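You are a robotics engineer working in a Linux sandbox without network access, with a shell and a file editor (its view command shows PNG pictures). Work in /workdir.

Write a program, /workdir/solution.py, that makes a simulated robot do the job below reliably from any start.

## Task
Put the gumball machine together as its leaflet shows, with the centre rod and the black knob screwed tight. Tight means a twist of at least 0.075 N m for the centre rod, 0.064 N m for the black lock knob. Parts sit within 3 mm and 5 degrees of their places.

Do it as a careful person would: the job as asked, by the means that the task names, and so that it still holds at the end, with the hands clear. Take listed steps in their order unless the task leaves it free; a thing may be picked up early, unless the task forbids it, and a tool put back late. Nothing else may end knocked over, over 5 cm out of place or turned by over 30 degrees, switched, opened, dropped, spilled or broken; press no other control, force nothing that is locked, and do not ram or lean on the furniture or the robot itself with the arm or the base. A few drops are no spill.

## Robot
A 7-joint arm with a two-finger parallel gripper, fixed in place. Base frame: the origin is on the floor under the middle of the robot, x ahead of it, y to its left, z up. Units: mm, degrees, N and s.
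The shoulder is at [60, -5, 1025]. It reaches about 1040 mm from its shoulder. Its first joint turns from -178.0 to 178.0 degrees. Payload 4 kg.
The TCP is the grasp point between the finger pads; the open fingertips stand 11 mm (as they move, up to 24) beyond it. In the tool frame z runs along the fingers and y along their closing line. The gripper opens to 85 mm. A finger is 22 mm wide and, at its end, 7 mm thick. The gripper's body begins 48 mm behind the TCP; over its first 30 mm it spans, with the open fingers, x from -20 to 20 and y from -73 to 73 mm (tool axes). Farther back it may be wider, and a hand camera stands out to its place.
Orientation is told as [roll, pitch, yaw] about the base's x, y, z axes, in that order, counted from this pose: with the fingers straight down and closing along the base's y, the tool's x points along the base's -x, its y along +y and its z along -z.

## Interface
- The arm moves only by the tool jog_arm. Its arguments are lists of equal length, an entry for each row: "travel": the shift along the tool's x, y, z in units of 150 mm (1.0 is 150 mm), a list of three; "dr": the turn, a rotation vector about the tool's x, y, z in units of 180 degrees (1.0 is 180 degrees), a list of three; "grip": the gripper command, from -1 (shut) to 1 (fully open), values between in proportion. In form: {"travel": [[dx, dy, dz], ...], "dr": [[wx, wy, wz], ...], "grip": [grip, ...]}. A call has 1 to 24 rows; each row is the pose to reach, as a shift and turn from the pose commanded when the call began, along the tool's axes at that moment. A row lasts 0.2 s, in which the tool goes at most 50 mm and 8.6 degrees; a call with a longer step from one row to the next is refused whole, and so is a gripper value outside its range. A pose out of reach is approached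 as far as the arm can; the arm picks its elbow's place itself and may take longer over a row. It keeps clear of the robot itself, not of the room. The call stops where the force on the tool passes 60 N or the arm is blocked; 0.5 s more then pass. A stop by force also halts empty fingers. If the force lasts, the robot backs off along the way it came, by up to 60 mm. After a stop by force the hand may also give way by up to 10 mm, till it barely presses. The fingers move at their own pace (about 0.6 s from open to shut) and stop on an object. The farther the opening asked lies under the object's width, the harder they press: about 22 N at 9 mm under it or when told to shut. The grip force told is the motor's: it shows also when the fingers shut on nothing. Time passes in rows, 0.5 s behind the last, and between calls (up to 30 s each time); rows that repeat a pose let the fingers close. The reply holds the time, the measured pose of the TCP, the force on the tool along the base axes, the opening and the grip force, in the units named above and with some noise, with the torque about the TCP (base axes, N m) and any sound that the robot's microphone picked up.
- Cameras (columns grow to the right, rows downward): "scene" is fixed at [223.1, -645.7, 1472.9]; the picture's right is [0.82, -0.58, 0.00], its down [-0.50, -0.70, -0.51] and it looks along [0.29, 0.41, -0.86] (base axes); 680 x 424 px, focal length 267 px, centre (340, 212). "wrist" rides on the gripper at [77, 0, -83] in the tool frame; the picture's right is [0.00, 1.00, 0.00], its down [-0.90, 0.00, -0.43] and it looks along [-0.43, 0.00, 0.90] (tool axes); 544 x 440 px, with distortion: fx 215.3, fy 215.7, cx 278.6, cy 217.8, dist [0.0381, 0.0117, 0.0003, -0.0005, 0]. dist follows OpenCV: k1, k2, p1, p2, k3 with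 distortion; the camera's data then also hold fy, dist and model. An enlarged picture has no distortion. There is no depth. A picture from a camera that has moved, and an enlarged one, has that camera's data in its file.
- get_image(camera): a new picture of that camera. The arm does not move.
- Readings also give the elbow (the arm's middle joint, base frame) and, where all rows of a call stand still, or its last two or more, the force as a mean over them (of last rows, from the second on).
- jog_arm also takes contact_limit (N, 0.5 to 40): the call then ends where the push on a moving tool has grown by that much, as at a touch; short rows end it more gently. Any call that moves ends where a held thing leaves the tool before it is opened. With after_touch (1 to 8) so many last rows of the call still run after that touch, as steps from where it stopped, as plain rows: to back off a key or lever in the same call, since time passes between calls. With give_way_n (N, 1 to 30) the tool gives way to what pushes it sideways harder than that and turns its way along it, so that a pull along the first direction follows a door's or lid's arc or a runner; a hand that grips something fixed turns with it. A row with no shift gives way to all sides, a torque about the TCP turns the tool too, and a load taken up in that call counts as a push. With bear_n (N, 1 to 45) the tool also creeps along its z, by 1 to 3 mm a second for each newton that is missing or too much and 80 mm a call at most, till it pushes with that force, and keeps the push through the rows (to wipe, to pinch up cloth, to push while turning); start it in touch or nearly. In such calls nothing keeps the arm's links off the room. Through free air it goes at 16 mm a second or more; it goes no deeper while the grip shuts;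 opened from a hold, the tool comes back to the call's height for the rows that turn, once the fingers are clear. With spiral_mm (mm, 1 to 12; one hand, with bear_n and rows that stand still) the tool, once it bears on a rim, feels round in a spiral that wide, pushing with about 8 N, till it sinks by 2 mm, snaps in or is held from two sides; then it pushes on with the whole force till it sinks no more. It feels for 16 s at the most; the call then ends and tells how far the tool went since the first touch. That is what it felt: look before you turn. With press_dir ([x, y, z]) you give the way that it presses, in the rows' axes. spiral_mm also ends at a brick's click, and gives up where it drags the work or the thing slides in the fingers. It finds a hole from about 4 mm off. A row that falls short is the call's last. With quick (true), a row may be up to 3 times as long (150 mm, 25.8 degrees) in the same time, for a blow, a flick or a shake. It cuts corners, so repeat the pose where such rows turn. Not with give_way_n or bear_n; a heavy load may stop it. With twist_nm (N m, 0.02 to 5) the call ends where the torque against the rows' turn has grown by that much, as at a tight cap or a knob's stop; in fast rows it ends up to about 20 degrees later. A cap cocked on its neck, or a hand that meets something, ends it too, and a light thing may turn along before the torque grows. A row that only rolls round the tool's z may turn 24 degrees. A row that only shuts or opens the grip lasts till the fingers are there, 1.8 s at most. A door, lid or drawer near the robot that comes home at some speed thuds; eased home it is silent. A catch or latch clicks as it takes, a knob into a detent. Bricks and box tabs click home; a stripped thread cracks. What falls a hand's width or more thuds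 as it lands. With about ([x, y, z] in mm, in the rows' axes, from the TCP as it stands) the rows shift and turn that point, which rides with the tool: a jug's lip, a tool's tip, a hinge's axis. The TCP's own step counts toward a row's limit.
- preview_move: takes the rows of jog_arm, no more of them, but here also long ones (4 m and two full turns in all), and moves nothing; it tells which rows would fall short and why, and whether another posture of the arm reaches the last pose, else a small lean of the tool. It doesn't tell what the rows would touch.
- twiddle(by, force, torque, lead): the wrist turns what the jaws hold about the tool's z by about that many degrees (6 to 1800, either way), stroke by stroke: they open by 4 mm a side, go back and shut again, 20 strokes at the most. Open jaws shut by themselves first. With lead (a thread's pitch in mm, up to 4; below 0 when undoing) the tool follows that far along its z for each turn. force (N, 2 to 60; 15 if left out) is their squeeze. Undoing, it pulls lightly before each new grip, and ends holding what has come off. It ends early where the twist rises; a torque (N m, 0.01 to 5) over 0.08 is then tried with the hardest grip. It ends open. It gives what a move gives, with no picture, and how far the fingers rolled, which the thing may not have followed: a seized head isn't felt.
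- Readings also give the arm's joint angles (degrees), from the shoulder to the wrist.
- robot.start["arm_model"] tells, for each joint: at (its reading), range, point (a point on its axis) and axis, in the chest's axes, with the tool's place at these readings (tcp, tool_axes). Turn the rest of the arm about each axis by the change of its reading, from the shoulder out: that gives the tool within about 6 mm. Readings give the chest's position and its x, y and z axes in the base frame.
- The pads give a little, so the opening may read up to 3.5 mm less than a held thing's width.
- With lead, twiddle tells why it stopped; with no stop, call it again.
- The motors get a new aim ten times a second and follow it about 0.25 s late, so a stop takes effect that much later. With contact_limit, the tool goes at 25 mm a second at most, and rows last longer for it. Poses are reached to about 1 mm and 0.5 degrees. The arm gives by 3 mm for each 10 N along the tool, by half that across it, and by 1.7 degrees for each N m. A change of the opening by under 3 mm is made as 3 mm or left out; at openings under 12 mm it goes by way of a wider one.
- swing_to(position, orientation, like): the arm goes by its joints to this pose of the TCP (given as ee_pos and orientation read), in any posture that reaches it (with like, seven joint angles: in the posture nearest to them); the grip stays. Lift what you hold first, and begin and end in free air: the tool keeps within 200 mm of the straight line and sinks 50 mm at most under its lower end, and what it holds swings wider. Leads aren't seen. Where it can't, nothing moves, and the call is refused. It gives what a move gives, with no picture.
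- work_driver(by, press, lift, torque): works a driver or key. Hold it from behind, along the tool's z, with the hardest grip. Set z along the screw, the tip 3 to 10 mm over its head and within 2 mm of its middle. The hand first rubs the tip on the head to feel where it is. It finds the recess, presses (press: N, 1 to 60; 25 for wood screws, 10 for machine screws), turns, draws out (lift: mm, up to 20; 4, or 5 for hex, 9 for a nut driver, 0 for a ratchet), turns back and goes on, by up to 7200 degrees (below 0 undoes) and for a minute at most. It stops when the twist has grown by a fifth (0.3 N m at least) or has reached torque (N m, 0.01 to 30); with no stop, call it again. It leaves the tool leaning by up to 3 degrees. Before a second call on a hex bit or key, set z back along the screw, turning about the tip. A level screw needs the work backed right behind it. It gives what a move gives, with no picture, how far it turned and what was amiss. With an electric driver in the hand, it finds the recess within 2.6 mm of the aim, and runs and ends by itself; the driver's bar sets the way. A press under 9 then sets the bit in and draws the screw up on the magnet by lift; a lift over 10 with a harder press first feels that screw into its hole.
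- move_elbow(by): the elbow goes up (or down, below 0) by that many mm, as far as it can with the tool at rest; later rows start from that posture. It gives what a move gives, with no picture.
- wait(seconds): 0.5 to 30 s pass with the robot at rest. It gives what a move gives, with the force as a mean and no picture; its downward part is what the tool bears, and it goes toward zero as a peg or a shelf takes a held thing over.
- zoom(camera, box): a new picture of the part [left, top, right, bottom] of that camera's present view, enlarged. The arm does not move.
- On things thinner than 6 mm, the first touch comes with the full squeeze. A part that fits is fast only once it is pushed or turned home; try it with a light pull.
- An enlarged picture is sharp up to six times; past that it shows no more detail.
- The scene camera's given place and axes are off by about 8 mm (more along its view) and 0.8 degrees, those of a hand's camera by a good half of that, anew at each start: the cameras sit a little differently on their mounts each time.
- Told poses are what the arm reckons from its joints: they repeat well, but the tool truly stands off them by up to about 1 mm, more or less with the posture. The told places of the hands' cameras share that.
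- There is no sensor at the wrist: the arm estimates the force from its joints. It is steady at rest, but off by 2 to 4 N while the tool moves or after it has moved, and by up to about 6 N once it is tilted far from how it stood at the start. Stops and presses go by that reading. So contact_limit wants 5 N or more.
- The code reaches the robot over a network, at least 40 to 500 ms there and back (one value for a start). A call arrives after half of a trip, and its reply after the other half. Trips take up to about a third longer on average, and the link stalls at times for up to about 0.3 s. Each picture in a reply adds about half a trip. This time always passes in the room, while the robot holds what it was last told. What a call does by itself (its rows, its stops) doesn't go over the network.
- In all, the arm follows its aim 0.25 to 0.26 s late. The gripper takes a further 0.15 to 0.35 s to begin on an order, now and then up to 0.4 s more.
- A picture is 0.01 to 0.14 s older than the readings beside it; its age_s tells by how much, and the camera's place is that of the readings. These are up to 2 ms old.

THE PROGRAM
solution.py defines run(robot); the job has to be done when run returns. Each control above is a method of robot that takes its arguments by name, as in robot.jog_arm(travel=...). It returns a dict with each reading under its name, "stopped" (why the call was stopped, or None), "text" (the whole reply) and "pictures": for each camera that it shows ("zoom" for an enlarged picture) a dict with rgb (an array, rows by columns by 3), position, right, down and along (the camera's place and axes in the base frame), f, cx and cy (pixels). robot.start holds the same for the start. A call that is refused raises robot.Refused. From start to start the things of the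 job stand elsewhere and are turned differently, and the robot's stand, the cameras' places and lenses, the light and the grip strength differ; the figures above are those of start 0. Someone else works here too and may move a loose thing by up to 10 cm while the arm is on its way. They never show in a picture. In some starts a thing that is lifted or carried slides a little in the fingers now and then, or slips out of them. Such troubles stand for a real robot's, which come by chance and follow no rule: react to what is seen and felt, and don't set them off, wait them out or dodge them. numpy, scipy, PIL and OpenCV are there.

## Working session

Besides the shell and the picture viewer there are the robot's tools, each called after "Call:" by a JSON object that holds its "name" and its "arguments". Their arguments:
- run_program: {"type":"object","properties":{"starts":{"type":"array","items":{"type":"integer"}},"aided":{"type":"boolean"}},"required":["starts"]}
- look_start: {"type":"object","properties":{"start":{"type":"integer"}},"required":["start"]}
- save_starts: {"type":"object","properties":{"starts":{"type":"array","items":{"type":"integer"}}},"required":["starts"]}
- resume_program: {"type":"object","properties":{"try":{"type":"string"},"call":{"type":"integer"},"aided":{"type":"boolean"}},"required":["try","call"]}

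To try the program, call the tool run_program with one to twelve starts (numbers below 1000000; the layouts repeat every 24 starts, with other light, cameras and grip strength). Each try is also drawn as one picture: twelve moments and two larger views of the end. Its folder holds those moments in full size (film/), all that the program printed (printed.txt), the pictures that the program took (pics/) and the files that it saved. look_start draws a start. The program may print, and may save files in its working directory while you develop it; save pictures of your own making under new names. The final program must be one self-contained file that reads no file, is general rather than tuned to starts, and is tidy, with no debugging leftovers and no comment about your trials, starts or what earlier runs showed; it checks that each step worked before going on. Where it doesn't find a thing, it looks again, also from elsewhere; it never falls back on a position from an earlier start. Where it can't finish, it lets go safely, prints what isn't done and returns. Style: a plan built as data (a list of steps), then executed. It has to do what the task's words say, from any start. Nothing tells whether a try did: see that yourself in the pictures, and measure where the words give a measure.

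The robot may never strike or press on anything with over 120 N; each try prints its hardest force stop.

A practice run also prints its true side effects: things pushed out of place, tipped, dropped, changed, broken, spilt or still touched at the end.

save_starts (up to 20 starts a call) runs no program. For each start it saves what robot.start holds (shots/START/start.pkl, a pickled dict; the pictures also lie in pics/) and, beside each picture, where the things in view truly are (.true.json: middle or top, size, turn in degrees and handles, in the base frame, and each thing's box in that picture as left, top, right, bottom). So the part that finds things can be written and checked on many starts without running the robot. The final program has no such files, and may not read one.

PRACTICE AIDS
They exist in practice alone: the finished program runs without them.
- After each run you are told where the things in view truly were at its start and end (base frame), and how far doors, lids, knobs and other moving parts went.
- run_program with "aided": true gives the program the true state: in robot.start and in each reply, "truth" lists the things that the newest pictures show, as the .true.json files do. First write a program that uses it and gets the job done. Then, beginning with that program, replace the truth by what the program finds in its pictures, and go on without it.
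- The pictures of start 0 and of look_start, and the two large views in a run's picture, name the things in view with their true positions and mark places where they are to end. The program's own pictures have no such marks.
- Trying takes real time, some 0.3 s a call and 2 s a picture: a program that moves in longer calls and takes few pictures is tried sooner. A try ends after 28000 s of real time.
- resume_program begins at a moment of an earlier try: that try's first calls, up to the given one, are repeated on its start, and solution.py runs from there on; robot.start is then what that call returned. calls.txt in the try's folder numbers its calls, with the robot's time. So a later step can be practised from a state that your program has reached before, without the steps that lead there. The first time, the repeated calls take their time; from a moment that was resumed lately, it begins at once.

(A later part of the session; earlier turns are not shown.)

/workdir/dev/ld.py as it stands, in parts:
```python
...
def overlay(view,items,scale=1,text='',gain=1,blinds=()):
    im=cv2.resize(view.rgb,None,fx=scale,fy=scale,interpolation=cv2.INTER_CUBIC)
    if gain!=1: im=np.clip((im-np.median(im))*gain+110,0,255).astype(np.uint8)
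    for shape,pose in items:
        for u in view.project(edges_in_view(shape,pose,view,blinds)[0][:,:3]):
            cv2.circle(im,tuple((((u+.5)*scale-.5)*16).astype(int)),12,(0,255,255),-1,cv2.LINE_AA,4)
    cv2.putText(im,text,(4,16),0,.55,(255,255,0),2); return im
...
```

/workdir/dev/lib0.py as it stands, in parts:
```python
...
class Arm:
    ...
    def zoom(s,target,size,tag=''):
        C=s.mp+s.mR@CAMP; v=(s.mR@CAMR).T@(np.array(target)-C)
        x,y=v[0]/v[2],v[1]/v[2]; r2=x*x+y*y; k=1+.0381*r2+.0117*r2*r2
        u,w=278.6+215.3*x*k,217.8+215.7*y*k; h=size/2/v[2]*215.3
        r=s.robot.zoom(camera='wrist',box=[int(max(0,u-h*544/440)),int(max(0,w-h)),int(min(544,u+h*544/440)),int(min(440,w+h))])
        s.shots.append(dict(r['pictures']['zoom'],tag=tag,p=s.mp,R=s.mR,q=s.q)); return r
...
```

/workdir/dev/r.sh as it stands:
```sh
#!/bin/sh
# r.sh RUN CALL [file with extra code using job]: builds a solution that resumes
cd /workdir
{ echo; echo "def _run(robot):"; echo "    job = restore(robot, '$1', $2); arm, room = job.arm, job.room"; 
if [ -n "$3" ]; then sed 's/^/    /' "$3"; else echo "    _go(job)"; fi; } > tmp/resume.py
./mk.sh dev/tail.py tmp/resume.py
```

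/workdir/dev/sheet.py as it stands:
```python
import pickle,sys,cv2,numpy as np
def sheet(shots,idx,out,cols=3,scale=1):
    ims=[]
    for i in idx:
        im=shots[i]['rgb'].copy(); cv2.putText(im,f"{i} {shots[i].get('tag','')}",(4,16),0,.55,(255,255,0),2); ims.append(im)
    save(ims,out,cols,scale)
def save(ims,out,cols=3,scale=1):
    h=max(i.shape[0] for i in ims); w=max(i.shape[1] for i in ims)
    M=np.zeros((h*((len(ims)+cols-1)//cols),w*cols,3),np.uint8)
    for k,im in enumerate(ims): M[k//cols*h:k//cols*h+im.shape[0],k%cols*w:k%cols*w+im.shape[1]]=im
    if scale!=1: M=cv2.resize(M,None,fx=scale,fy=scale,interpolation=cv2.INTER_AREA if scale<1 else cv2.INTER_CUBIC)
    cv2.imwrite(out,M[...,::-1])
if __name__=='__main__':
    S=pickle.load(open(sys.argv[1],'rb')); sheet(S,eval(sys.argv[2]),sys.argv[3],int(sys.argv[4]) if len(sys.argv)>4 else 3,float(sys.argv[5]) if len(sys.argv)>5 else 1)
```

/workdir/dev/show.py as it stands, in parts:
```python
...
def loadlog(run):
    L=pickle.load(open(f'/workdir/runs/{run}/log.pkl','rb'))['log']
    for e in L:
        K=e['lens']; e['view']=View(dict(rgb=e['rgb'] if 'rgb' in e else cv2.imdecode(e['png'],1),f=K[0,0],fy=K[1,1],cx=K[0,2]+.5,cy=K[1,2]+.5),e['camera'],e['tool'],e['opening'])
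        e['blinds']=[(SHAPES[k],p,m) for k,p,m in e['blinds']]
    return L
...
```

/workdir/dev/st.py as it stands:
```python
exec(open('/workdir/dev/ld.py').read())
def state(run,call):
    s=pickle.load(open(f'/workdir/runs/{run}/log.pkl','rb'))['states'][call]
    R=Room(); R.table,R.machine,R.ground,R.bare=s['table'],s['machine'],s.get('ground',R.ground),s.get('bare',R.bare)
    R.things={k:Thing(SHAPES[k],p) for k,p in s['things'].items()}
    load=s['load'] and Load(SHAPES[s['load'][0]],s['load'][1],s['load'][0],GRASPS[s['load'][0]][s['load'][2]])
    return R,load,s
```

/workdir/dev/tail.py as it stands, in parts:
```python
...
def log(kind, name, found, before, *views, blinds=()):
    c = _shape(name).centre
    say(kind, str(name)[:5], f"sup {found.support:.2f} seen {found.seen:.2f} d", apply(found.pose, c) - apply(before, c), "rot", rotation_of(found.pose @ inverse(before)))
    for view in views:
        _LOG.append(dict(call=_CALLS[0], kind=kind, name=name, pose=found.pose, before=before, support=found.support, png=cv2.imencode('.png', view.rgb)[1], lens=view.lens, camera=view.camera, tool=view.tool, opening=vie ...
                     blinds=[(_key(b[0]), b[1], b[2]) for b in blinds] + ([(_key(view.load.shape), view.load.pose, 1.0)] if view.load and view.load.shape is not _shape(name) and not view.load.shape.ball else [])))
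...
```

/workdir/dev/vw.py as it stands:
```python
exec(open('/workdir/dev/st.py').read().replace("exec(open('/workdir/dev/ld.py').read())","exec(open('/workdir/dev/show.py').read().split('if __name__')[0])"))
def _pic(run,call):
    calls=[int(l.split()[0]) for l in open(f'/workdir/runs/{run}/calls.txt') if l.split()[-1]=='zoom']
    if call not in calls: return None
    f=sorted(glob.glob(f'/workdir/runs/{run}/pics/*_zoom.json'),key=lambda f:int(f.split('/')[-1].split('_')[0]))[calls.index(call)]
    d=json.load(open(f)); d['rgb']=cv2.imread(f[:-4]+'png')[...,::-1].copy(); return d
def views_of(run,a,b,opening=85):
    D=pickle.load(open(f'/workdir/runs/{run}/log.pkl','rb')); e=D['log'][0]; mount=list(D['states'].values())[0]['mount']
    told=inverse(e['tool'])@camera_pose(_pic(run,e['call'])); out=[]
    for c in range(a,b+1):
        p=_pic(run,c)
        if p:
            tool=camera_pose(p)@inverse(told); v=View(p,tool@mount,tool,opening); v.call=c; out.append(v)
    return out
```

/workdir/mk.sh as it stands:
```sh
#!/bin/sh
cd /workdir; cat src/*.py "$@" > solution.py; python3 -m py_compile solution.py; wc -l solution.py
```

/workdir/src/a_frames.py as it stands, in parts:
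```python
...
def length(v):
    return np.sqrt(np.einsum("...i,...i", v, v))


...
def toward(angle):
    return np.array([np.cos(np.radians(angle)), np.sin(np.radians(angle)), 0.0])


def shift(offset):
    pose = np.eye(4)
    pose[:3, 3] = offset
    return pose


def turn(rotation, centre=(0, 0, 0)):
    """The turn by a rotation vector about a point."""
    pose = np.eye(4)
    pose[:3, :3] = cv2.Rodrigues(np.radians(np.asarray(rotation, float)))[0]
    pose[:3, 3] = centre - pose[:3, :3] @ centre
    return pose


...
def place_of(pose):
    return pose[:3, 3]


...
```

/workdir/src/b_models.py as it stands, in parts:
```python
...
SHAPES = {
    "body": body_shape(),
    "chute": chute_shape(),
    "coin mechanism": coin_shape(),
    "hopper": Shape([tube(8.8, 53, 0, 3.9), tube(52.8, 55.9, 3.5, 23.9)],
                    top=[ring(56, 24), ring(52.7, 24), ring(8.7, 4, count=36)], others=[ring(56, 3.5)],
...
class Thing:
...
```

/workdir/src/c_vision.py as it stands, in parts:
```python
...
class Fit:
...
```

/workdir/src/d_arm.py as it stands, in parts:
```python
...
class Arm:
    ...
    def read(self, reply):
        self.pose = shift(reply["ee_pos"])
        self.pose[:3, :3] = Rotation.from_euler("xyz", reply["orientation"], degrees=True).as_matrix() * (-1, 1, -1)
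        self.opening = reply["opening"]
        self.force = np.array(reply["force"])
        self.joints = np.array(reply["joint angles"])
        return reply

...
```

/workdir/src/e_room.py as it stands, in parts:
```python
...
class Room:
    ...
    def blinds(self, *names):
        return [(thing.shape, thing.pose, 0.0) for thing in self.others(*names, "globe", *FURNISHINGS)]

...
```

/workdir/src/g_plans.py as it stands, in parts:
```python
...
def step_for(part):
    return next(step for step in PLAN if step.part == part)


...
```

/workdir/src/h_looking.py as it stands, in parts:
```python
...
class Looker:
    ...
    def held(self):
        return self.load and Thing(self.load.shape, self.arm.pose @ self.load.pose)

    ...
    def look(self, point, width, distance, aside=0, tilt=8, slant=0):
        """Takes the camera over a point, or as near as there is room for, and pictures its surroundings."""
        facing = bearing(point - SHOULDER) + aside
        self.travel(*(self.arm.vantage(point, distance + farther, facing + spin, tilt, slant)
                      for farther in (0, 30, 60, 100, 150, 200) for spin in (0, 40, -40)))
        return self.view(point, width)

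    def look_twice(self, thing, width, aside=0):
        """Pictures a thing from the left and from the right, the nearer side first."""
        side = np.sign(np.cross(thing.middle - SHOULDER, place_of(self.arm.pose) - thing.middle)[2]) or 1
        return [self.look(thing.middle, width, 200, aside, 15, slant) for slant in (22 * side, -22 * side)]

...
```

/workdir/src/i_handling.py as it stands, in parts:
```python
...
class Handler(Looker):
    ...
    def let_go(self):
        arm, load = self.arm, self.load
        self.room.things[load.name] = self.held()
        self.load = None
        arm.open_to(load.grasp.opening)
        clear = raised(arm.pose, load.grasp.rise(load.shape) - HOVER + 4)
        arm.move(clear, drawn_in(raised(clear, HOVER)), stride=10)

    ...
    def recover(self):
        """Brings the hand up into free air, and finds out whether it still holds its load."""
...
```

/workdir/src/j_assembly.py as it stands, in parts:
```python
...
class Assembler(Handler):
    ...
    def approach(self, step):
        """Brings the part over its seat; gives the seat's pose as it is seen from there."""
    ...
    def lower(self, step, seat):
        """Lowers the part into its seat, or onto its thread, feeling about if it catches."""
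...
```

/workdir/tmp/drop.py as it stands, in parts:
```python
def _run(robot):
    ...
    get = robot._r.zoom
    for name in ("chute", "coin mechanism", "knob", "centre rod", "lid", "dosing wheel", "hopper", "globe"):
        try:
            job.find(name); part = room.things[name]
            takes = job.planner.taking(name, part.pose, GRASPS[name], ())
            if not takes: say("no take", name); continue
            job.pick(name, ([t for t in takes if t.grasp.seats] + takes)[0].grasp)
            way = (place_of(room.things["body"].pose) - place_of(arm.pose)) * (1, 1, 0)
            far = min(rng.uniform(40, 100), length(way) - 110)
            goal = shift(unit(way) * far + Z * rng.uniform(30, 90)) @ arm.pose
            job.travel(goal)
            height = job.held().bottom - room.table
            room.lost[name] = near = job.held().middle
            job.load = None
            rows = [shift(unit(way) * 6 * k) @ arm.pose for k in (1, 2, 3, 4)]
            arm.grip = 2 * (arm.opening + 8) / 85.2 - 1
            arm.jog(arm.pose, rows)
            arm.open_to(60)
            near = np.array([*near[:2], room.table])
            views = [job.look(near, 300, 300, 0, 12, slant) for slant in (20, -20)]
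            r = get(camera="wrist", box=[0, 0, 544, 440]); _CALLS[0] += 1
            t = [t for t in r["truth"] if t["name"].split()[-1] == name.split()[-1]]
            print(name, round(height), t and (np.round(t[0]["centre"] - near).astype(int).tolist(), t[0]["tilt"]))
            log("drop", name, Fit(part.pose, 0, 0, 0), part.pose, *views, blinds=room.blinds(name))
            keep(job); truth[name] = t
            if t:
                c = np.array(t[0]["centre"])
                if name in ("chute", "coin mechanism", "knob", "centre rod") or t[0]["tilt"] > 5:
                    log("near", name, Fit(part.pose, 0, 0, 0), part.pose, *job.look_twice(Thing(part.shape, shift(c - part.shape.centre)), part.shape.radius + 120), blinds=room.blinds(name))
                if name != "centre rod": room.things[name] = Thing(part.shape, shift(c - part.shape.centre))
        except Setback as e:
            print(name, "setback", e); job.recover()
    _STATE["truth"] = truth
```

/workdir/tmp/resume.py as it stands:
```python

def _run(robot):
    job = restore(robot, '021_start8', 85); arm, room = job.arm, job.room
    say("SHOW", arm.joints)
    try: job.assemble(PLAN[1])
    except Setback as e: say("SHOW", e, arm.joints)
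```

```bash
cd /workdir && cat dev/L dev/ld.py; grep -n "state\|==" runs/027_start10/log.txt | tr '\n' ';' | cut -c1-1500; echo; for n in 1 4 9 11 15 16; do echo "-- $n"; grep -v "^real\|FINI" runs/028_start$n/printed.txt | tr '\n' ';'; echo; done
```

```text
#!/bin/sh
# L RUN [from to]: the run's log
grep -v "REACH.*row 1.\]\|move_elbow\|touch jog\|state\|^  \|Trace\|<run" /workdir/runs/$1/log.txt | awk -F'[][]' -v a=${2:-0} -v b=${3:-9999} '$2>=a && $2<=b' | cut -c1-${4:-130}; echo ---
import glob,sys,pickle,time
sys.path.insert(0,'/workdir/dev')
exec(''.join(open(f).read() for f in sorted(glob.glob('/workdir/src/*.py'))))
from sheet import save
np.set_printoptions(suppress=True,precision=2,linewidth=170)
MOUNT0=np.eye(4); MOUNT0[:3,3]=[77,0,-83]; MOUNT0[:3,:3]=np.array([[0,1,0],[-0.9026,0,-0.4305],[-0.4305,0,0.9026]]).T
def oldview(s,mount=MOUNT0,told=False):
    T=np.eye(4);T[:3,:3]=s['R'];T[:3,3]=s['p']
    if told:
        C=np.eye(4);C[:3,:3]=np.array([s['right'],s['down'],s['along']]).T;C[:3,3]=s['position'];T=C@inverse(MOUNT0)
    return View(s,T@mount,T,85)
def overlay(view,items,scale=1,text='',gain=1,blinds=()):
    im=cv2.resize(view.rgb,None,fx=scale,fy=scale,interpolation=cv2.INTER_CUBIC)
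    if gain!=1: im=np.clip((im-np.median(im))*gain+110,0,255).astype(np.uint8)
    for shape,pose in items:
        for u in view.project(edges_in_view(shape,pose,view,blinds)[0][:,:3]):
            cv2.circle(im,tuple((((u+.5)*scale-.5)*16).astype(int)),12,(0,255,255),-1,cv2.LINE_AA,4)
    cv2.putText(im,text,(4,16),0,.55,(255,255,0),2); return im
import json
def truth(n):
    T={}
    for f in glob.glob(f'/workdir/shots/{n}/pics/*true.json'):
        for t in json.load(open(f))['things']: T.setdefault(t['name'].split()[-1],t)
    return T
def loadviews(run,final=True):
    D=pickle.load(open(glob.glob(f'/workdir/runs/{run}/views.pkl')[0],'rb')); out=[]
    for d in D['views']:
        v=View(d['picture'],d['tool']@(D['mount'] if final else d['mount']),d['tool'],d['opening']); v.joints=d['joints']; v.note=d.get('note',''); out.append(v)
    return out,D
11:[57] state station_body;13:[57] state assemble;14:[57] == chute;22:[71] state approach;32:[92] state assemble;33:[92] == coin mechanism;39:[107] state approach;46:[126] state assemble;47:[126] == hopper;53:[141] state approach;62:[162] state assemble;63:[162] == dosing wheel;69:[177] state approach;76:[196] state assemble;77:[196] == brush plate;83:[211] state approach;90:[228] state assemble;91:[228] == centre rod;97:[244] state approach;109:[264] state assemble;110:[264] == globe;116:[279] state approach;123:[299] state assemble;124:[299] == lid;130:[314] state approach;138:[334] state assemble;139:[334] == knob;146:[350] state approach;

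-- 1
chute setback the fingers did not get hold of the chute;coin mechanism 87 ([27, -20, 26], 89);knob 107 ([-2, 1, 17], 23);centre rod 97 ([1, 68, 11], 93);lid 74 ([2, -4, 20], 12);dosing wheel 64 ([3, 2, 28], 18);hopper 68 ([-5, -7, 27], 13);globe 90 ([7, 4, 66], 15);
-- 4
chute 93 ([-7, -2, 23], 13);coin mechanism 69 ([44, 37, 13], 90);knob 73 ([-4, 26, 17], 20);centre rod 79 ([-6, -5, 67], 0);lid 81 ([-1, 2, 22], 16);dosing wheel 74 ([5, 6, 14], 0);hopper 115 ([-4, -6, 15], 0);globe 73 ([-1, -7, 62], 9);
-- 9
[53] SOUND ['heard: thud'];chute 88 ([3, -9, 17], 5);[81] SOUND ['heard: thud'];coin mechanism 93 ([-31, -4, 15], 90);knob setback the fingers did not get hold of the knob;centre rod 85 ([-32, -35, 61], 18);lid 66 ([12, 16, 24], 8);[176] SOUND ['heard: thud'];dosing wheel 104 ([3, 1, 22], 9);hopper 74 ([-4, -10, 16], 0);globe 89 ([0, -24, 60], 5);
-- 11
[56] SOUND ['heard: thud'];chute 115 ([46, 53, 17], 125);coin mechanism 110 ([-6, -21, 28], 18);knob 87 ([-18, -20, 9], 0);[138] SOUND ['heard: thud'];centre rod 126 ([-25, -30, 58], 26);lid 84 ([5, 5, 22], 15);dosing wheel 103 ([9, 6, 21], 8);[216] SOUND ['heard: thud'];hopper 106 ([-3, -8, 16], 0);[239] SOUND ['heard: thud'];globe 113 ([-1, 4, 56], 0);
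-- 15
chute 100 ([-67, -3, 14], 90);[84] SOUND ['heard: thud'];coin mechanism 119 ([42, 48, 16], 85);knob 81 ([-14, -10, 9], 0);centre rod 100 ([14, 66, 12], 90);[167] SOUND ['heard: thud'];lid 122 ([-4, -9, 18], 2);dosing wheel 80 ([1, 4, 28], 17);hopper 96 ([-13, -10, 16], 0);globe 76 ([3, -4, 63], 9);
-- 16
[59] SOUND ['heard: thud'];coin mechanism 117 ([-47, -21, 14], 90);[88] SOUND ['heard: thud'];knob 115 ([-26, -23, 13], 135);centre rod 85 ([117, -25, 15], 86);[144] SOUND ['heard: thud'];lid 116 ([10, 12, 20], 23);dosing wheel 81 ([9, 8, 15], 0);hopper setback the hopper is not where it was;globe 86 ([-1, -1, 70], 0);
```

```bash
cd /workdir && cat > tmp/s.py <<'E'
step = step_for("centre rod")
seat = job.approach(step); job.lower(step, seat)
print("height", job.held().pose[2,3]-seat[2,3], arm.force)
job.let_go()
robot.wait(seconds=3)
r = robot.zoom(camera="wrist", box=[0,0,544,440])
print([(t["name"], t["centre"], t["tilt"]) for t in r["truth"] if "rod" in t["name"]], place_of(seat))
E
dev/r.sh 027_start10 244 tmp/s.py
```

```text
2000 solution.py
```

Call:
{"name": "resume_program", "arguments": {"try": "runs/027_start10", "call": 244, "aided": true}}

```text
start 10: the program ran to its end; ended at 482 s after 15 calls; force stops 0; side effects: none; picture: runs/029_start10/film.png
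truly, at the start (base frame, mm): red machine body middle [378.0, -445.0, 804.0], turned -150.0 degrees; gumball chute middle [283.0, -341.0, 757.0], turned -81.0 degrees; coin mechanism middle [231.0, -509.0, 767.0], turned -135.0 degrees; red hopper middle [474.0, -179.0, 756.0], turned -133.0 degrees; white dosing wheel middle [200.0, -648.0, 755.0], turned -135.0 degrees; silver brush plate middle [111.0, -554.0, 751.0], turned -135.0 degrees; clear globe middle [584.0, -282.0, 796.0], turned -133.0 degrees; red globe lid middle [303.0, -581.0, 757.0], turned -135.0 degrees; centre rod middle [486.0, -347.0, 812.0], turned -133.0 degrees; black lock knob middle [402.0, -287.0, 753.0], turned -31.0 degrees; grey parts tray middle [202.0, -576.0, 748.0], turned -135.0 degrees
truly, at the end (base frame, mm): red machine body middle [378.0, -445.0, 804.0], turned -150.0 degrees; coin mechanism middle [348.0, -393.0, 810.0], turned -150.0 degrees; red hopper middle [380.0, -447.0, 847.0], turned -164.0 degrees; white dosing wheel middle [379.0, -447.0, 850.0], turned -150.0 degrees; silver brush plate middle [379.0, -447.0, 856.0], turned -151.0 degrees; clear globe middle [584.0, -282.0, 796.0], turned -133.0 degrees; red globe lid middle [303.0, -581.0, 757.0], turned -135.0 degrees; centre rod middle [379.0, -447.0, 930.0], turned -148.0 degrees; black lock knob middle [402.0, -287.0, 753.0], turned -31.0 degrees; grey parts tray middle [201.0, -576.0, 748.0], turned -135.0 degrees; gumball machine leaflet middle [506.0, -727.0, 873.0], turned -140.0 degrees; grey parts tray middle [511.0, -269.0, 749.0], turned -133.0 degrees
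truly, parts that move: drawer lock key turns from 0 (shut) to 90 (open) degrees: 0 at the start, 0 to 0 on the way, 0 at the end
height 5.977779630885607 [-2.1  1.4  0.4]
[('centre rod', [379.0, -447.0, 930.0], 0)] [ 378.7 -447.7  859.4]
FINISHED
real 36 cpu 1 MB 127
```

```bash
cd /workdir && python3 - <<'E'
s=open('tmp/drop.py').read()
a=s.index("            views = [job.look(near, 300"); b=s.index("            r = get(")
s=s[:a]+"            views = [job.look(near, 200, 230, 0, 12, slant) for slant in (0, 25, -25)]\n"+s[b:]
s=s.replace('''                if name in ("chute", "coin mechanism", "knob", "centre rod") or t[0]["tilt"] > 5:
                    log("near", name, Fit(part.pose, 0, 0, 0), part.pose, *job.look_twice(Thing(part.shape, shift(c - part.shape.centre)), part.shape.radius + 120), blinds=room.blinds(name))
''','''                ring_ = sorted((near + toward(a) * 130 for a in range(0, 360, 60)), key=lambda p: length(p - c))
                for kind, p in (("tile1", ring_[0]), ("tile2", ring_[-1])) if name in ("chute", "coin mechanism", "knob", "centre rod") else (("tile2", ring_[-1]),):
                    try: log(kind, name, Fit(part.pose, 0, 0, 0), part.pose, *[job.look(p, 200, 230, 0, 12, slant) for slant in (0, 25, -25)], blinds=room.blinds(name))
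                    except Setback as e: print(kind, e); job.recover()
''').replace("rng.uniform(40, 100)","rng.uniform(10, 110)").replace("(1, 2, 3, 4)]","(1, 2, 3, 4)]\n            rows = [r @ turn(Y * 3 * k) for k, r in enumerate(rows)]")
open('tmp/drop2.py','w').write(s)
E
./mk.sh dev/tail.py tmp/drop2.py
```

```text
2032 solution.py
```

Call:
{"name": "run_program", "arguments": {"starts": [0,2,8,17,18,19], "aided": true}}

```text
start 0: the program ran to its end; ended at 390 s after 299 calls; force stops 0; side effects: none; picture: runs/030_start0/film.png
truly, at the start (base frame, mm): red machine body middle [435.0, -524.0, 804.0], turned -134.0 degrees; gumball chute middle [241.0, -520.0, 761.0], turned -135.0 degrees; coin mechanism middle [349.0, -456.0, 762.0], turned 84.0 degrees; red hopper middle [537.0, -261.0, 756.0], turned -136.0 degrees; white dosing wheel middle [271.0, -719.0, 755.0], turned -135.0 degrees; silver brush plate middle [182.0, -624.0, 751.0], turned -135.0 degrees; clear globe middle [655.0, -394.0, 796.0], turned 172.0 degrees; red globe lid middle [347.0, -612.0, 757.0], turned -62.0 degrees; centre rod middle [540.0, -429.0, 812.0], turned -136.0 degrees; black lock knob middle [439.0, -315.0, 753.0], turned 93.0 degrees; grey parts tray middle [569.0, -352.0, 749.0], turned -136.0 degrees
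truly, at the end (base frame, mm): red machine body middle [435.0, -524.0, 804.0], turned -134.0 degrees; gumball chute middle [282.0, -527.0, 769.0], turned -135.0 degrees; coin mechanism middle [354.0, -345.0, 762.0], turned 118.0 degrees; red hopper middle [519.0, -295.0, 761.0], turned -135.0 degrees; white dosing wheel middle [302.0, -681.0, 755.0], turned -135.0 degrees; silver brush plate middle [182.0, -624.0, 751.0], turned -135.0 degrees; clear globe middle [616.0, -434.0, 796.0], turned 173.0 degrees; red globe lid middle [364.0, -601.0, 761.0], turned -55.0 degrees; centre rod middle [514.0, -368.0, 752.0], turned 140.0 degrees; black lock knob middle [439.0, -345.0, 753.0], turned 84.0 degrees; grey parts tray middle [569.0, -352.0, 749.0], turned -136.0 degrees; grey parts tray middle [272.0, -647.0, 748.0], turned -135.0 degrees; orange t-shirt middle [816.0, -190.0, 766.0], its own corners (two of the hem, then the upper outer ends) [[833.0, -183.0, 741.0], [768.0, -166.0, 741.0], [727.0, -156.0, 745.0], [914.0, -195.0, 741.0]], the middle of its top edge [734.0, -109.0, 741.0], 24% lying open
[53] SOUND ['heard: thud']
chute 111 ([5, -5, 29], 17)
[91] SOUND ['heard: thud']
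coin mechanism 115 ([-3, 115, 22], 7)
[129] SOUND ['heard: thud']
knob 86 ([-1, -10, 13], 0)
[167] SOUND ['heard: thud']
centre rod 92 ([-4, 81, 12], 90)
[206] SOUND ['heard: thud']
lid 119 ([6, 0, 21], 12)
dosing wheel 72 ([1, 5, 15], 0)
[267] STOP jog_arm stopped in row 4: the held thing left the tool; the commande F [0.8, 0.1, -0.8] J [-41  45  -1  76   1  59  10]
hopper setback the arm stopped on its way (stopped in row 4: the held thing left the tool; the commanded pose is now the measured one)
[285] SOUND ['heard: thud']
globe 116 ([2, -13, 56], 0)
FINISHED
real 491 cpu 39 MB 211

start 2: the program ran to its end; ended at 417 s after 268 calls; force stops 0; side effects: none; picture: runs/030_start2/film.png
truly, at the start (base frame, mm): red machine body middle [376.0, -442.0, 804.0], turned -139.0 degrees; gumball chute middle [211.0, -476.0, 761.0], turned -137.0 degrees; coin mechanism middle [270.0, -538.0, 767.0], turned -137.0 degrees; red hopper middle [482.0, -206.0, 756.0], turned -133.0 degrees; white dosing wheel middle [235.0, -676.0, 755.0], turned -137.0 degrees; silver brush plate middle [149.0, -578.0, 751.0], turned -137.0 degrees; clear globe middle [611.0, -329.0, 796.0], turned -137.0 degrees; red globe lid middle [327.0, -584.0, 757.0], turned -34.0 degrees; centre rod middle [494.0, -374.0, 812.0], turned -133.0 degrees; black lock knob middle [369.0, -275.0, 753.0], turned 29.0 degrees; grey parts tray middle [238.0, -604.0, 748.0], turned -137.0 degrees; coin middle [-335.0, -573.0, 821.0], turned -9.0 degrees; coin middle [-361.0, -529.0, 823.0], turned 153.0 degrees
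truly, at the end (base frame, mm): red machine body middle [376.0, -442.0, 804.0], turned -139.0 degrees; gumball chute middle [265.0, -470.0, 770.0], turned -136.0 degrees; coin mechanism middle [296.0, -510.0, 772.0], turned -137.0 degrees; red hopper middle [482.0, -206.0, 756.0], turned -133.0 degrees; white dosing wheel middle [291.0, -595.0, 764.0], turned -134.0 degrees; silver brush plate middle [149.0, -578.0, 751.0], turned -137.0 degrees; clear globe middle [550.0, -410.0, 796.0], turned -145.0 degrees; red globe lid middle [336.0, -549.0, 763.0], turned -29.0 degrees; centre rod middle [421.0, -299.0, 752.0], turned 88.0 degrees; black lock knob middle [450.0, -277.0, 753.0], turned 27.0 degrees; grey parts tray middle [520.0, -295.0, 749.0], turned -133.0 degrees; grey parts tray middle [238.0, -604.0, 748.0], turned -137.0 degrees; gumball machine leaflet middle [541.0, -720.0, 873.0], turned -136.0 degrees; orange t-shirt middle [780.0, -155.0, 766.0], its own corners (two of the hem, then the upper outer ends) [[798.0, -148.0, 741.0], [733.0, -131.0, 741.0], [692.0, -120.0, 745.0], [878.0, -159.0, 741.0]], the middle of its top edge [698.0, -74.0, 741.0], 24% lying open
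chute 86 ([11, 0, 29], 4)
coin mechanism 77 ([-1, 9, 31], 13)
knob setback the knob is not where it was
[139] SOUND ['heard: thud']
centre rod 101 ([-8, -7, 67], 0)
lid 93 ([-5, 0, 22], 19)
dosing wheel 106 ([-2, -10, 23], 12)
hopper setback the fingers did not get hold of the hopper
globe 79 ([15, -45, 55], 0)
FINISHED
real 509 cpu 40 MB 206

start 8: the program ran to its end; ended at 381 s after 311 calls; force stops 0; side effects: none; picture: runs/030_start8/film.png
truly, at the start (base frame, mm): red machine body middle [432.0, -576.0, 804.0], turned -118.0 degrees; gumball chute middle [284.0, -459.0, 757.0], turned -64.0 degrees; coin mechanism middle [266.0, -615.0, 767.0], turned -135.0 degrees; red hopper middle [517.0, -283.0, 756.0], turned -137.0 degrees; white dosing wheel middle [282.0, -792.0, 755.0], turned 115.0 degrees; silver brush plate middle [146.0, -660.0, 751.0], turned -135.0 degrees; clear globe middle [651.0, -393.0, 796.0], turned -95.0 degrees; red globe lid middle [338.0, -687.0, 757.0], turned -135.0 degrees; centre rod middle [518.0, -452.0, 812.0], turned -137.0 degrees; black lock knob middle [452.0, -383.0, 753.0], turned -137.0 degrees
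truly, at the end (base frame, mm): red machine body middle [432.0, -576.0, 804.0], turned -118.0 degrees; gumball chute middle [235.0, -524.0, 765.0], turned -29.0 degrees; coin mechanism middle [309.0, -643.0, 758.0], turned -145.0 degrees; red hopper middle [503.0, -346.0, 756.0], turned -136.0 degrees; white dosing wheel middle [299.0, -772.0, 755.0], turned 115.0 degrees; silver brush plate middle [146.0, -660.0, 751.0], turned -135.0 degrees; clear globe middle [647.0, -403.0, 800.0], turned -100.0 degrees; red globe lid middle [362.0, -660.0, 762.0], turned -137.0 degrees; centre rod middle [559.0, -449.0, 752.0], turned -40.0 degrees; black lock knob middle [455.0, -403.0, 753.0], turned -132.0 degrees; grey parts tray middle [548.0, -374.0, 749.0], turned -137.0 degrees; orange t-shirt middle [780.0, -225.0, 766.0], its own corners (two of the hem, then the upper outer ends) [[798.0, -218.0, 741.0], [733.0, -201.0, 741.0], [692.0, -191.0, 745.0], [878.0, -230.0, 741.0]], the middle of its top edge [698.0, -144.0, 741.0], 24% lying open; grey parts tray middle [237.0, -682.0, 748.0], turned -135.0 degrees; gumball machine leaflet middle [566.0, -790.0, 873.0], turned -129.0 degrees
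[53] SOUND ['heard: thud']
chute 99 ([-77, -46, 25], 73)
coin mechanism 93 ([26, -22, 22], 90)
knob 75 ([4, -9, 13], 0)
centre rod 92 ([63, 25, 12], 90)
lid 77 ([-1, 0, 22], 15)
[235] SOUND ['heard: thud']
dosing wheel 113 ([8, 7, 15], 0)
hopper 106 ([-3, -10, 16], 0)
globe 65 ([3, -3, 60], 5)
FINISHED
real 497 cpu 41 MB 208

start 17: the program ran to its end; ended at 388 s after 294 calls; force stops 0; side effects: none; picture: runs/030_start17/film.png
truly, at the start (base frame, mm): red machine body middle [346.0, -546.0, 804.0], turned -50.0 degrees; gumball chute middle [182.0, -406.0, 757.0], turned -83.0 degrees; coin mechanism middle [172.0, -560.0, 766.0], turned 90.0 degrees; red hopper middle [431.0, -273.0, 756.0], turned -135.0 degrees; white dosing wheel middle [157.0, -761.0, 755.0], turned 94.0 degrees; silver brush plate middle [66.0, -632.0, 751.0], turned -140.0 degrees; clear globe middle [536.0, -379.0, 796.0], turned -135.0 degrees; red globe lid middle [239.0, -634.0, 758.0], turned -13.0 degrees; centre rod middle [435.0, -441.0, 812.0], turned -135.0 degrees; black lock knob middle [368.0, -395.0, 753.0], turned -22.0 degrees
truly, at the end (base frame, mm): red machine body middle [346.0, -546.0, 804.0], turned -50.0 degrees; gumball chute middle [182.0, -434.0, 748.0], turned -70.0 degrees; coin mechanism middle [244.0, -549.0, 761.0], turned 116.0 degrees; red hopper middle [418.0, -331.0, 756.0], turned -135.0 degrees; white dosing wheel middle [182.0, -735.0, 755.0], turned 93.0 degrees; silver brush plate middle [67.0, -631.0, 751.0], turned -140.0 degrees; clear globe middle [486.0, -429.0, 803.0], turned -135.0 degrees; red globe lid middle [278.0, -603.0, 764.0], turned -5.0 degrees; centre rod middle [510.0, -509.0, 754.0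], turned 154.0 degrees; black lock knob middle [355.0, -447.0, 749.0], turned -19.0 degrees; grey parts tray middle [464.0, -364.0, 749.0], turned -135.0 degrees; grey parts tray middle [155.0, -661.0, 748.0], turned -140.0 degrees; gumball machine leaflet middle [488.0, -767.0, 873.0], turned -133.0 degrees
[53] SOUND ['heard: thud']
chute 98 ([-24, -8, 7], 145)
[92] STOP jog_arm stopped in row 5: the held thing left the tool; the commande F [-0.3, 3.5, 2.7] J [ -55   55   12   57   14   81 -120]
[92] SOUND ['heard: thud']
coin mechanism setback the arm stopped on its way (stopped in row 5: the held thing left the tool; the commanded pose is now the measured one)
knob 68 ([-7, -12, 8], 0)
[150] SOUND ['heard: thud']
centre rod 116 ([91, -52, 13], 87)
[187] SOUND ['heard: thud']
lid 119 ([15, 9, 23], 8)
dosing wheel 77 ([8, 5, 14], 0)
[249] SOUND ['heard: thud']
hopper 121 ([-2, -13, 15], 0)
globe 81 ([5, -2, 62], 9)
FINISHED
real 494 cpu 40 MB 208

start 18: the program ran to its end; ended at 463 s after 313 calls; force stops 0; side effects: none; picture: runs/030_start18/film.png
truly, at the start (base frame, mm): red machine body middle [247.0, -531.0, 804.0], turned -56.0 degrees; gumball chute middle [98.0, -587.0, 761.0], turned -135.0 degrees; coin mechanism middle [158.0, -647.0, 767.0], turned -135.0 degrees; red hopper middle [378.0, -338.0, 756.0], turned 68.0 degrees; white dosing wheel middle [128.0, -787.0, 755.0], turned -135.0 degrees; silver brush plate middle [38.0, -692.0, 751.0], turned -135.0 degrees; clear globe middle [534.0, -424.0, 796.0], turned -104.0 degrees; red globe lid middle [241.0, -720.0, 757.0], turned -7.0 degrees; centre rod middle [407.0, -491.0, 812.0], turned -135.0 degrees; black lock knob middle [450.0, -559.0, 753.0],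 turned -22.0 degrees; grey parts tray middle [435.0, -414.0, 749.0], turned -135.0 degrees; orange t-shirt middle [674.0, -261.0, 766.0], its own corners (two of the hem, then the upper outer ends) [[692.0, -254.0, 741.0], [627.0, -237.0, 741.0], [586.0, -226.0, 745.0], [772.0, -265.0, 741.0]], the middle of its top edge [592.0, -180.0, 741.0], 24% lying open
truly, at the end (base frame, mm): red machine body middle [249.0, -531.0, 804.0], turned -55.0 degrees; gumball chute middle [151.0, -554.0, 766.0], turned -122.0 degrees; coin mechanism middle [201.0, -585.0, 766.0], turned 160.0 degrees; red hopper middle [360.0, -363.0, 756.0], turned 67.0 degrees; white dosing wheel middle [161.0, -724.0, 761.0], turned -136.0 degrees; silver brush plate middle [38.0, -692.0, 751.0], turned -135.0 degrees; clear globe middle [482.0, -445.0, 796.0], turned -104.0 degrees; red globe lid middle [233.0, -688.0, 761.0], turned 8.0 degrees; centre rod middle [361.0, -606.0, 748.0], turned -61.0 degrees; black lock knob middle [347.0, -543.0, 749.0], turned -31.0 degrees; grey parts tray middle [435.0, -414.0, 749.0], turned -135.0 degrees; orange t-shirt middle [674.0, -261.0, 766.0], its own corners (two of the hem, then the upper outer ends) [[692.0, -254.0, 741.0], [627.0, -237.0, 741.0], [586.0, -226.0, 745.0], [772.0, -265.0, 741.0]], the middle of its top edge [592.0, -180.0, 741.0], 24% lying open; gumball machine leaflet middle [521.0, -796.0, 873.0], turned -131.0 degrees; yellow plug middle [803.0, -136.0, 748.0], turned -135.0 degrees
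[52] SOUND ['heard: thud']
chute 124 ([-5, 16, 26], 21)
coin mechanism 66 ([16, 34, 26], 34)
[127] SOUND ['heard: thud']
knob 119 ([-12, 1, 9], 0)
[167] SOUND ['heard: thud']
centre rod 88 ([-34, -113, 8], 90)
[204] SOUND ['heard: thud']
lid 111 ([-9, 4, 21], 11)
dosing wheel 92 ([4, 3, 21], 8)
[266] SOUND ['heard: thud']
hopper 94 ([1, -1, 16], 0)
[299] SOUND ['heard: thud']
globe 90 ([-6, -5, 56], 0)
FINISHED
real 560 cpu 42 MB 204

start 19: the program ran to its end; ended at 465 s after 293 calls; force stops 0; side effects: gb globe is still touched; picture: runs/030_start19/film.png
truly, at the start (base frame, mm): red machine body middle [441.0, -501.0, 804.0], turned -132.0 degrees; gumball chute middle [318.0, -427.0, 757.0], turned 69.0 degrees; coin mechanism middle [254.0, -502.0, 767.0], turned 114.0 degrees; red hopper middle [548.0, -237.0, 756.0], turned -138.0 degrees; white dosing wheel middle [305.0, -759.0, 755.0], turned -62.0 degrees; silver brush plate middle [182.0, -624.0, 751.0], turned -135.0 degrees; clear globe middle [656.0, -378.0, 796.0], turned 123.0 degrees; red globe lid middle [373.0, -652.0, 757.0], turned -135.0 degrees; centre rod middle [545.0, -406.0, 812.0], turned -138.0 degrees; black lock knob middle [587.0, -461.0, 753.0], turned -173.0 degrees; grey parts tray middle [578.0, -330.0, 749.0], turned -138.0 degrees
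truly, at the end (base frame, mm): red machine body middle [441.0, -501.0, 804.0], turned -132.0 degrees; gumball chute middle [381.0, -422.0, 754.0], turned 96.0 degrees; coin mechanism middle [254.0, -502.0, 767.0], turned 114.0 degrees; red hopper middle [534.0, -272.0, 761.0], turned -138.0 degrees; white dosing wheel middle [331.0, -711.0, 755.0], turned -62.0 degrees; silver brush plate middle [182.0, -624.0, 751.0], turned -135.0 degrees; clear globe middle [635.0, -407.0, 796.0], turned 123.0 degrees; red globe lid middle [407.0, -593.0, 760.0], turned -119.0 degrees; centre rod middle [516.0, -352.0, 752.0], turned 135.0 degrees; black lock knob middle [563.0, -464.0, 757.0], turned 176.0 degrees; grey parts tray middle [578.0, -329.0, 749.0], turned -138.0 degrees; orange t-shirt middle [816.0, -190.0, 766.0], its own corners (two of the hem, then the upper outer ends) [[833.0, -183.0, 741.0], [768.0, -166.0, 741.0], [727.0, -156.0, 745.0], [914.0, -195.0, 741.0]], the middle of its top edge [734.0, -109.0, 741.0], 24% lying open; gumball machine leaflet middle [703.0, -708.0, 873.0], turned -133.0 degrees; folded orange t-shirt middle [1022.0, -409.0, 792.0], turned -135.0 degrees; folded orange t-shirt middle [1030.0, -419.0, 771.0], turned -134.0 degrees; folded orange t-shirt middle [1026.0, -411.0, 750.0], turned -136.0 degrees
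truly, parts that move: drawer lock key turns from 0 (shut) to 90 (open) degrees: 0 at the start, 0 to 0 on the way, 0 at the end
chute 107 ([46, 17, 14], 90)
coin mechanism setback the fingers did not get hold of the coin mechanism
knob 81 ([-4, 4, 17], 17)
centre rod 89 ([-6, 74, 12], 93)
[186] SOUND ['heard: thud']
lid 123 ([11, 10, 20], 23)
dosing wheel 74 ([4, 7, 15], 0)
hopper 122 ([-7, -15, 21], 5)
globe 86 ([-6, -18, 56], 0)
FINISHED
real 547 cpu 39 MB 210
```

```bash
cd /workdir && for r in 030_start2 030_start19 028_start1 028_start9 028_start16; do echo $r; grep -n -B3 "closed.*True\|closed -[3-9]\|closed -[0-9][0-9]\|closed [3-9]\|closed [0-9][0-9]\|sight.*sup 0\.[012]" runs/$r/log.txt | grep -v "move_elbow" | cut -c1-150; done
```

```text
030_start2
24-[113] tile2 coin  sup 0.00 seen 0.00 d [0. 0. 0.] rot [0. 0. 0.]
25-[117] sight knob sup 0.66 seen 1.00 d [ 0.1  0.  -0.3] rot [0.1 0.3 0. ]
27:[121] sight knob sup 0.02 seen 1.00 d [-3.8  1.6  0. ] rot [ 0.  0. -0.]
--
51-[227] sight hoppe sup 0.72 seen 1.00 d [-0.3  0.2 -1.3] rot [ 0.3  0.  -0. ]
52-[230] sight hoppe sup 0.69 seen 0.87 d [ 1. -0. -0.] rot [ 0.2  0.  -0. ]
53-[235] touch jog_arm stopped in row 9: the force on the tool changed by as much a F [-1.1, 0.4, -2.2] J [-28  41   6 101  -6  38   8]
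54:[235] closed 14.7 off [ 1.1 -0.1  5.6] True
030_start19
20-[83] sight coin  sup 0.71 seen 1.00 d [-0.3 -0.   0.6] rot [-0.2  0.2  0.3]
21-[86] sight coin  sup 0.74 seen 1.00 d [-0.  -0.5  0. ] rot [ 0.2  0.3 -0. ]
22-[89] touch jog_arm stopped in row 15: the force on the tool changed by as much  F [0.5, -0.3, 2.7] J [ -31   58   36   83    1   52 -103]
23:[89] closed 10.3 off [ 0.8 -0.7  6.7] True
028_start1
9-[41] sight chute sup 0.57 seen 1.00 d [-0.   0.3  0.1] rot [ 1.1 -0.  -0.4]
10-[45] sight chute sup 0.71 seen 1.00 d [-0.8 -0.3 -0. ] rot [1.1 0.8 0.2]
11-[50] touch jog_arm stopped in row 13: the force on the tool changed by as much  F [1.3, 1.5, 1.3] J [ -66   69   48   54  -33   87 -136]
12:[50] closed 10.5 off [ 0.1 -0.7  5.6] True
--
50-[207] held hoppe sup 0.56 seen 0.73 d [-0.3 -1.2  0.6] rot [-0.6  0.1 -0. ]
51-[215] drop hoppe sup 0.00 seen 0.00 d [0. 0. 0.] rot [0. 0. 0.]
52-[219] near hoppe sup 0.00 seen 0.00 d [0. 0. 0.] rot [0. 0. 0.]
53:[223] sight globe sup 0.26 seen 1.00 d [ 9.5  2.9 -1.9] rot [ 0.2 -0.9 -0. ]
028_start9
25-[99] sight knob sup 0.62 seen 1.00 d [ 0.3  0.1 -0. ] rot [ 0.3  0.1 -0. ]
26-[104] touch jog_arm stopped in row 4: the force on the tool changed by as much a F [1.1, 0.4, -0.8] J [-36  58  14  61 -14  63 -25]
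27:[104] closed 10.3 off [ 0.9 -0.8 13.8] True
028_start16
45-[169] held dosin sup 0.66 seen 0.76 d [ 0.7 -0.   0.1] rot [ 0.1 -0.  -0. ]
46-[177] drop dosin sup 0.00 seen 0.00 d [0. 0. 0.] rot [0. 0. 0.]
47-[181] sight hoppe sup 0.70 seen 1.00 d [ 0.3 -0.  -0.2] rot [ 0.2 -0.4  0. ]
48:[184] sight hoppe sup 0.02 seen 0.82 d [ 1.5  2.8 -0. ] rot [ 0. -0. -0.]
49-[184] state recover
50:[188] sight globe sup 0.28 seen 1.00 d [0.7 1.3 1.8] rot [-0.4  0.2  0. ]
```

```bash
cd /workdir && cat dev/show.py | head -40; cat > tmp/t.py <<'E'
exec(open('/workdir/dev/vw.py').read())
ims=[]
for run,call in (('030_start19',86),('028_start1',45),('028_start9',99)):
    L=loadlog(run); e=[e for e in L if e['call']==call][0]
    ims.append(overlay(e['view'],[(SHAPES[e['name']],e['pose'])],text=f'{run} {call}'))
save(ims,'tmp/a.png',3)
E
rm -f tmp/a.png; python3 tmp/t.py; sed -n 86,92p runs/030_start19/calls.txt
```

```text
exec(open('/workdir/dev/ld.py').read())
def loadlog(run):
    L=pickle.load(open(f'/workdir/runs/{run}/log.pkl','rb'))['log']
    for e in L:
        K=e['lens']; e['view']=View(dict(rgb=e['rgb'] if 'rgb' in e else cv2.imdecode(e['png'],1),f=K[0,0],fy=K[1,1],cx=K[0,2]+.5,cy=K[1,2]+.5),e['camera'],e['tool'],e['opening'])
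        e['blinds']=[(SHAPES[k],p,m) for k,p,m in e['blinds']]
    return L
if __name__=='__main__' and len(sys.argv)>2:
    L=loadlog(sys.argv[1]); a=[int(x) for x in sys.argv[2].replace('-',',').split(',')]
    sel=[e for e in L if (a[0]<=e['call']<=a[1] if '-' in sys.argv[2] else e['call'] in a)]
    save([overlay(e['view'],[(SHAPES[e['name']] if e['name'] in SHAPES else machine_shape(e['name']),e['pose'])],text=f"{e['call']} {e['kind']} {e['name']}",blinds=e['blinds']) for e in sel],'tmp/a.png',int(sys.argv[3]) if len(sys.argv)>3 else 3)
86 166.9 s zoom
87 168.6 s jog_arm
88 169.8 s jog_arm
89 173.5 s jog_arm
90 174.7 s jog_arm
91 177.7 s jog_arm
92 179.7 s move_elbow
```

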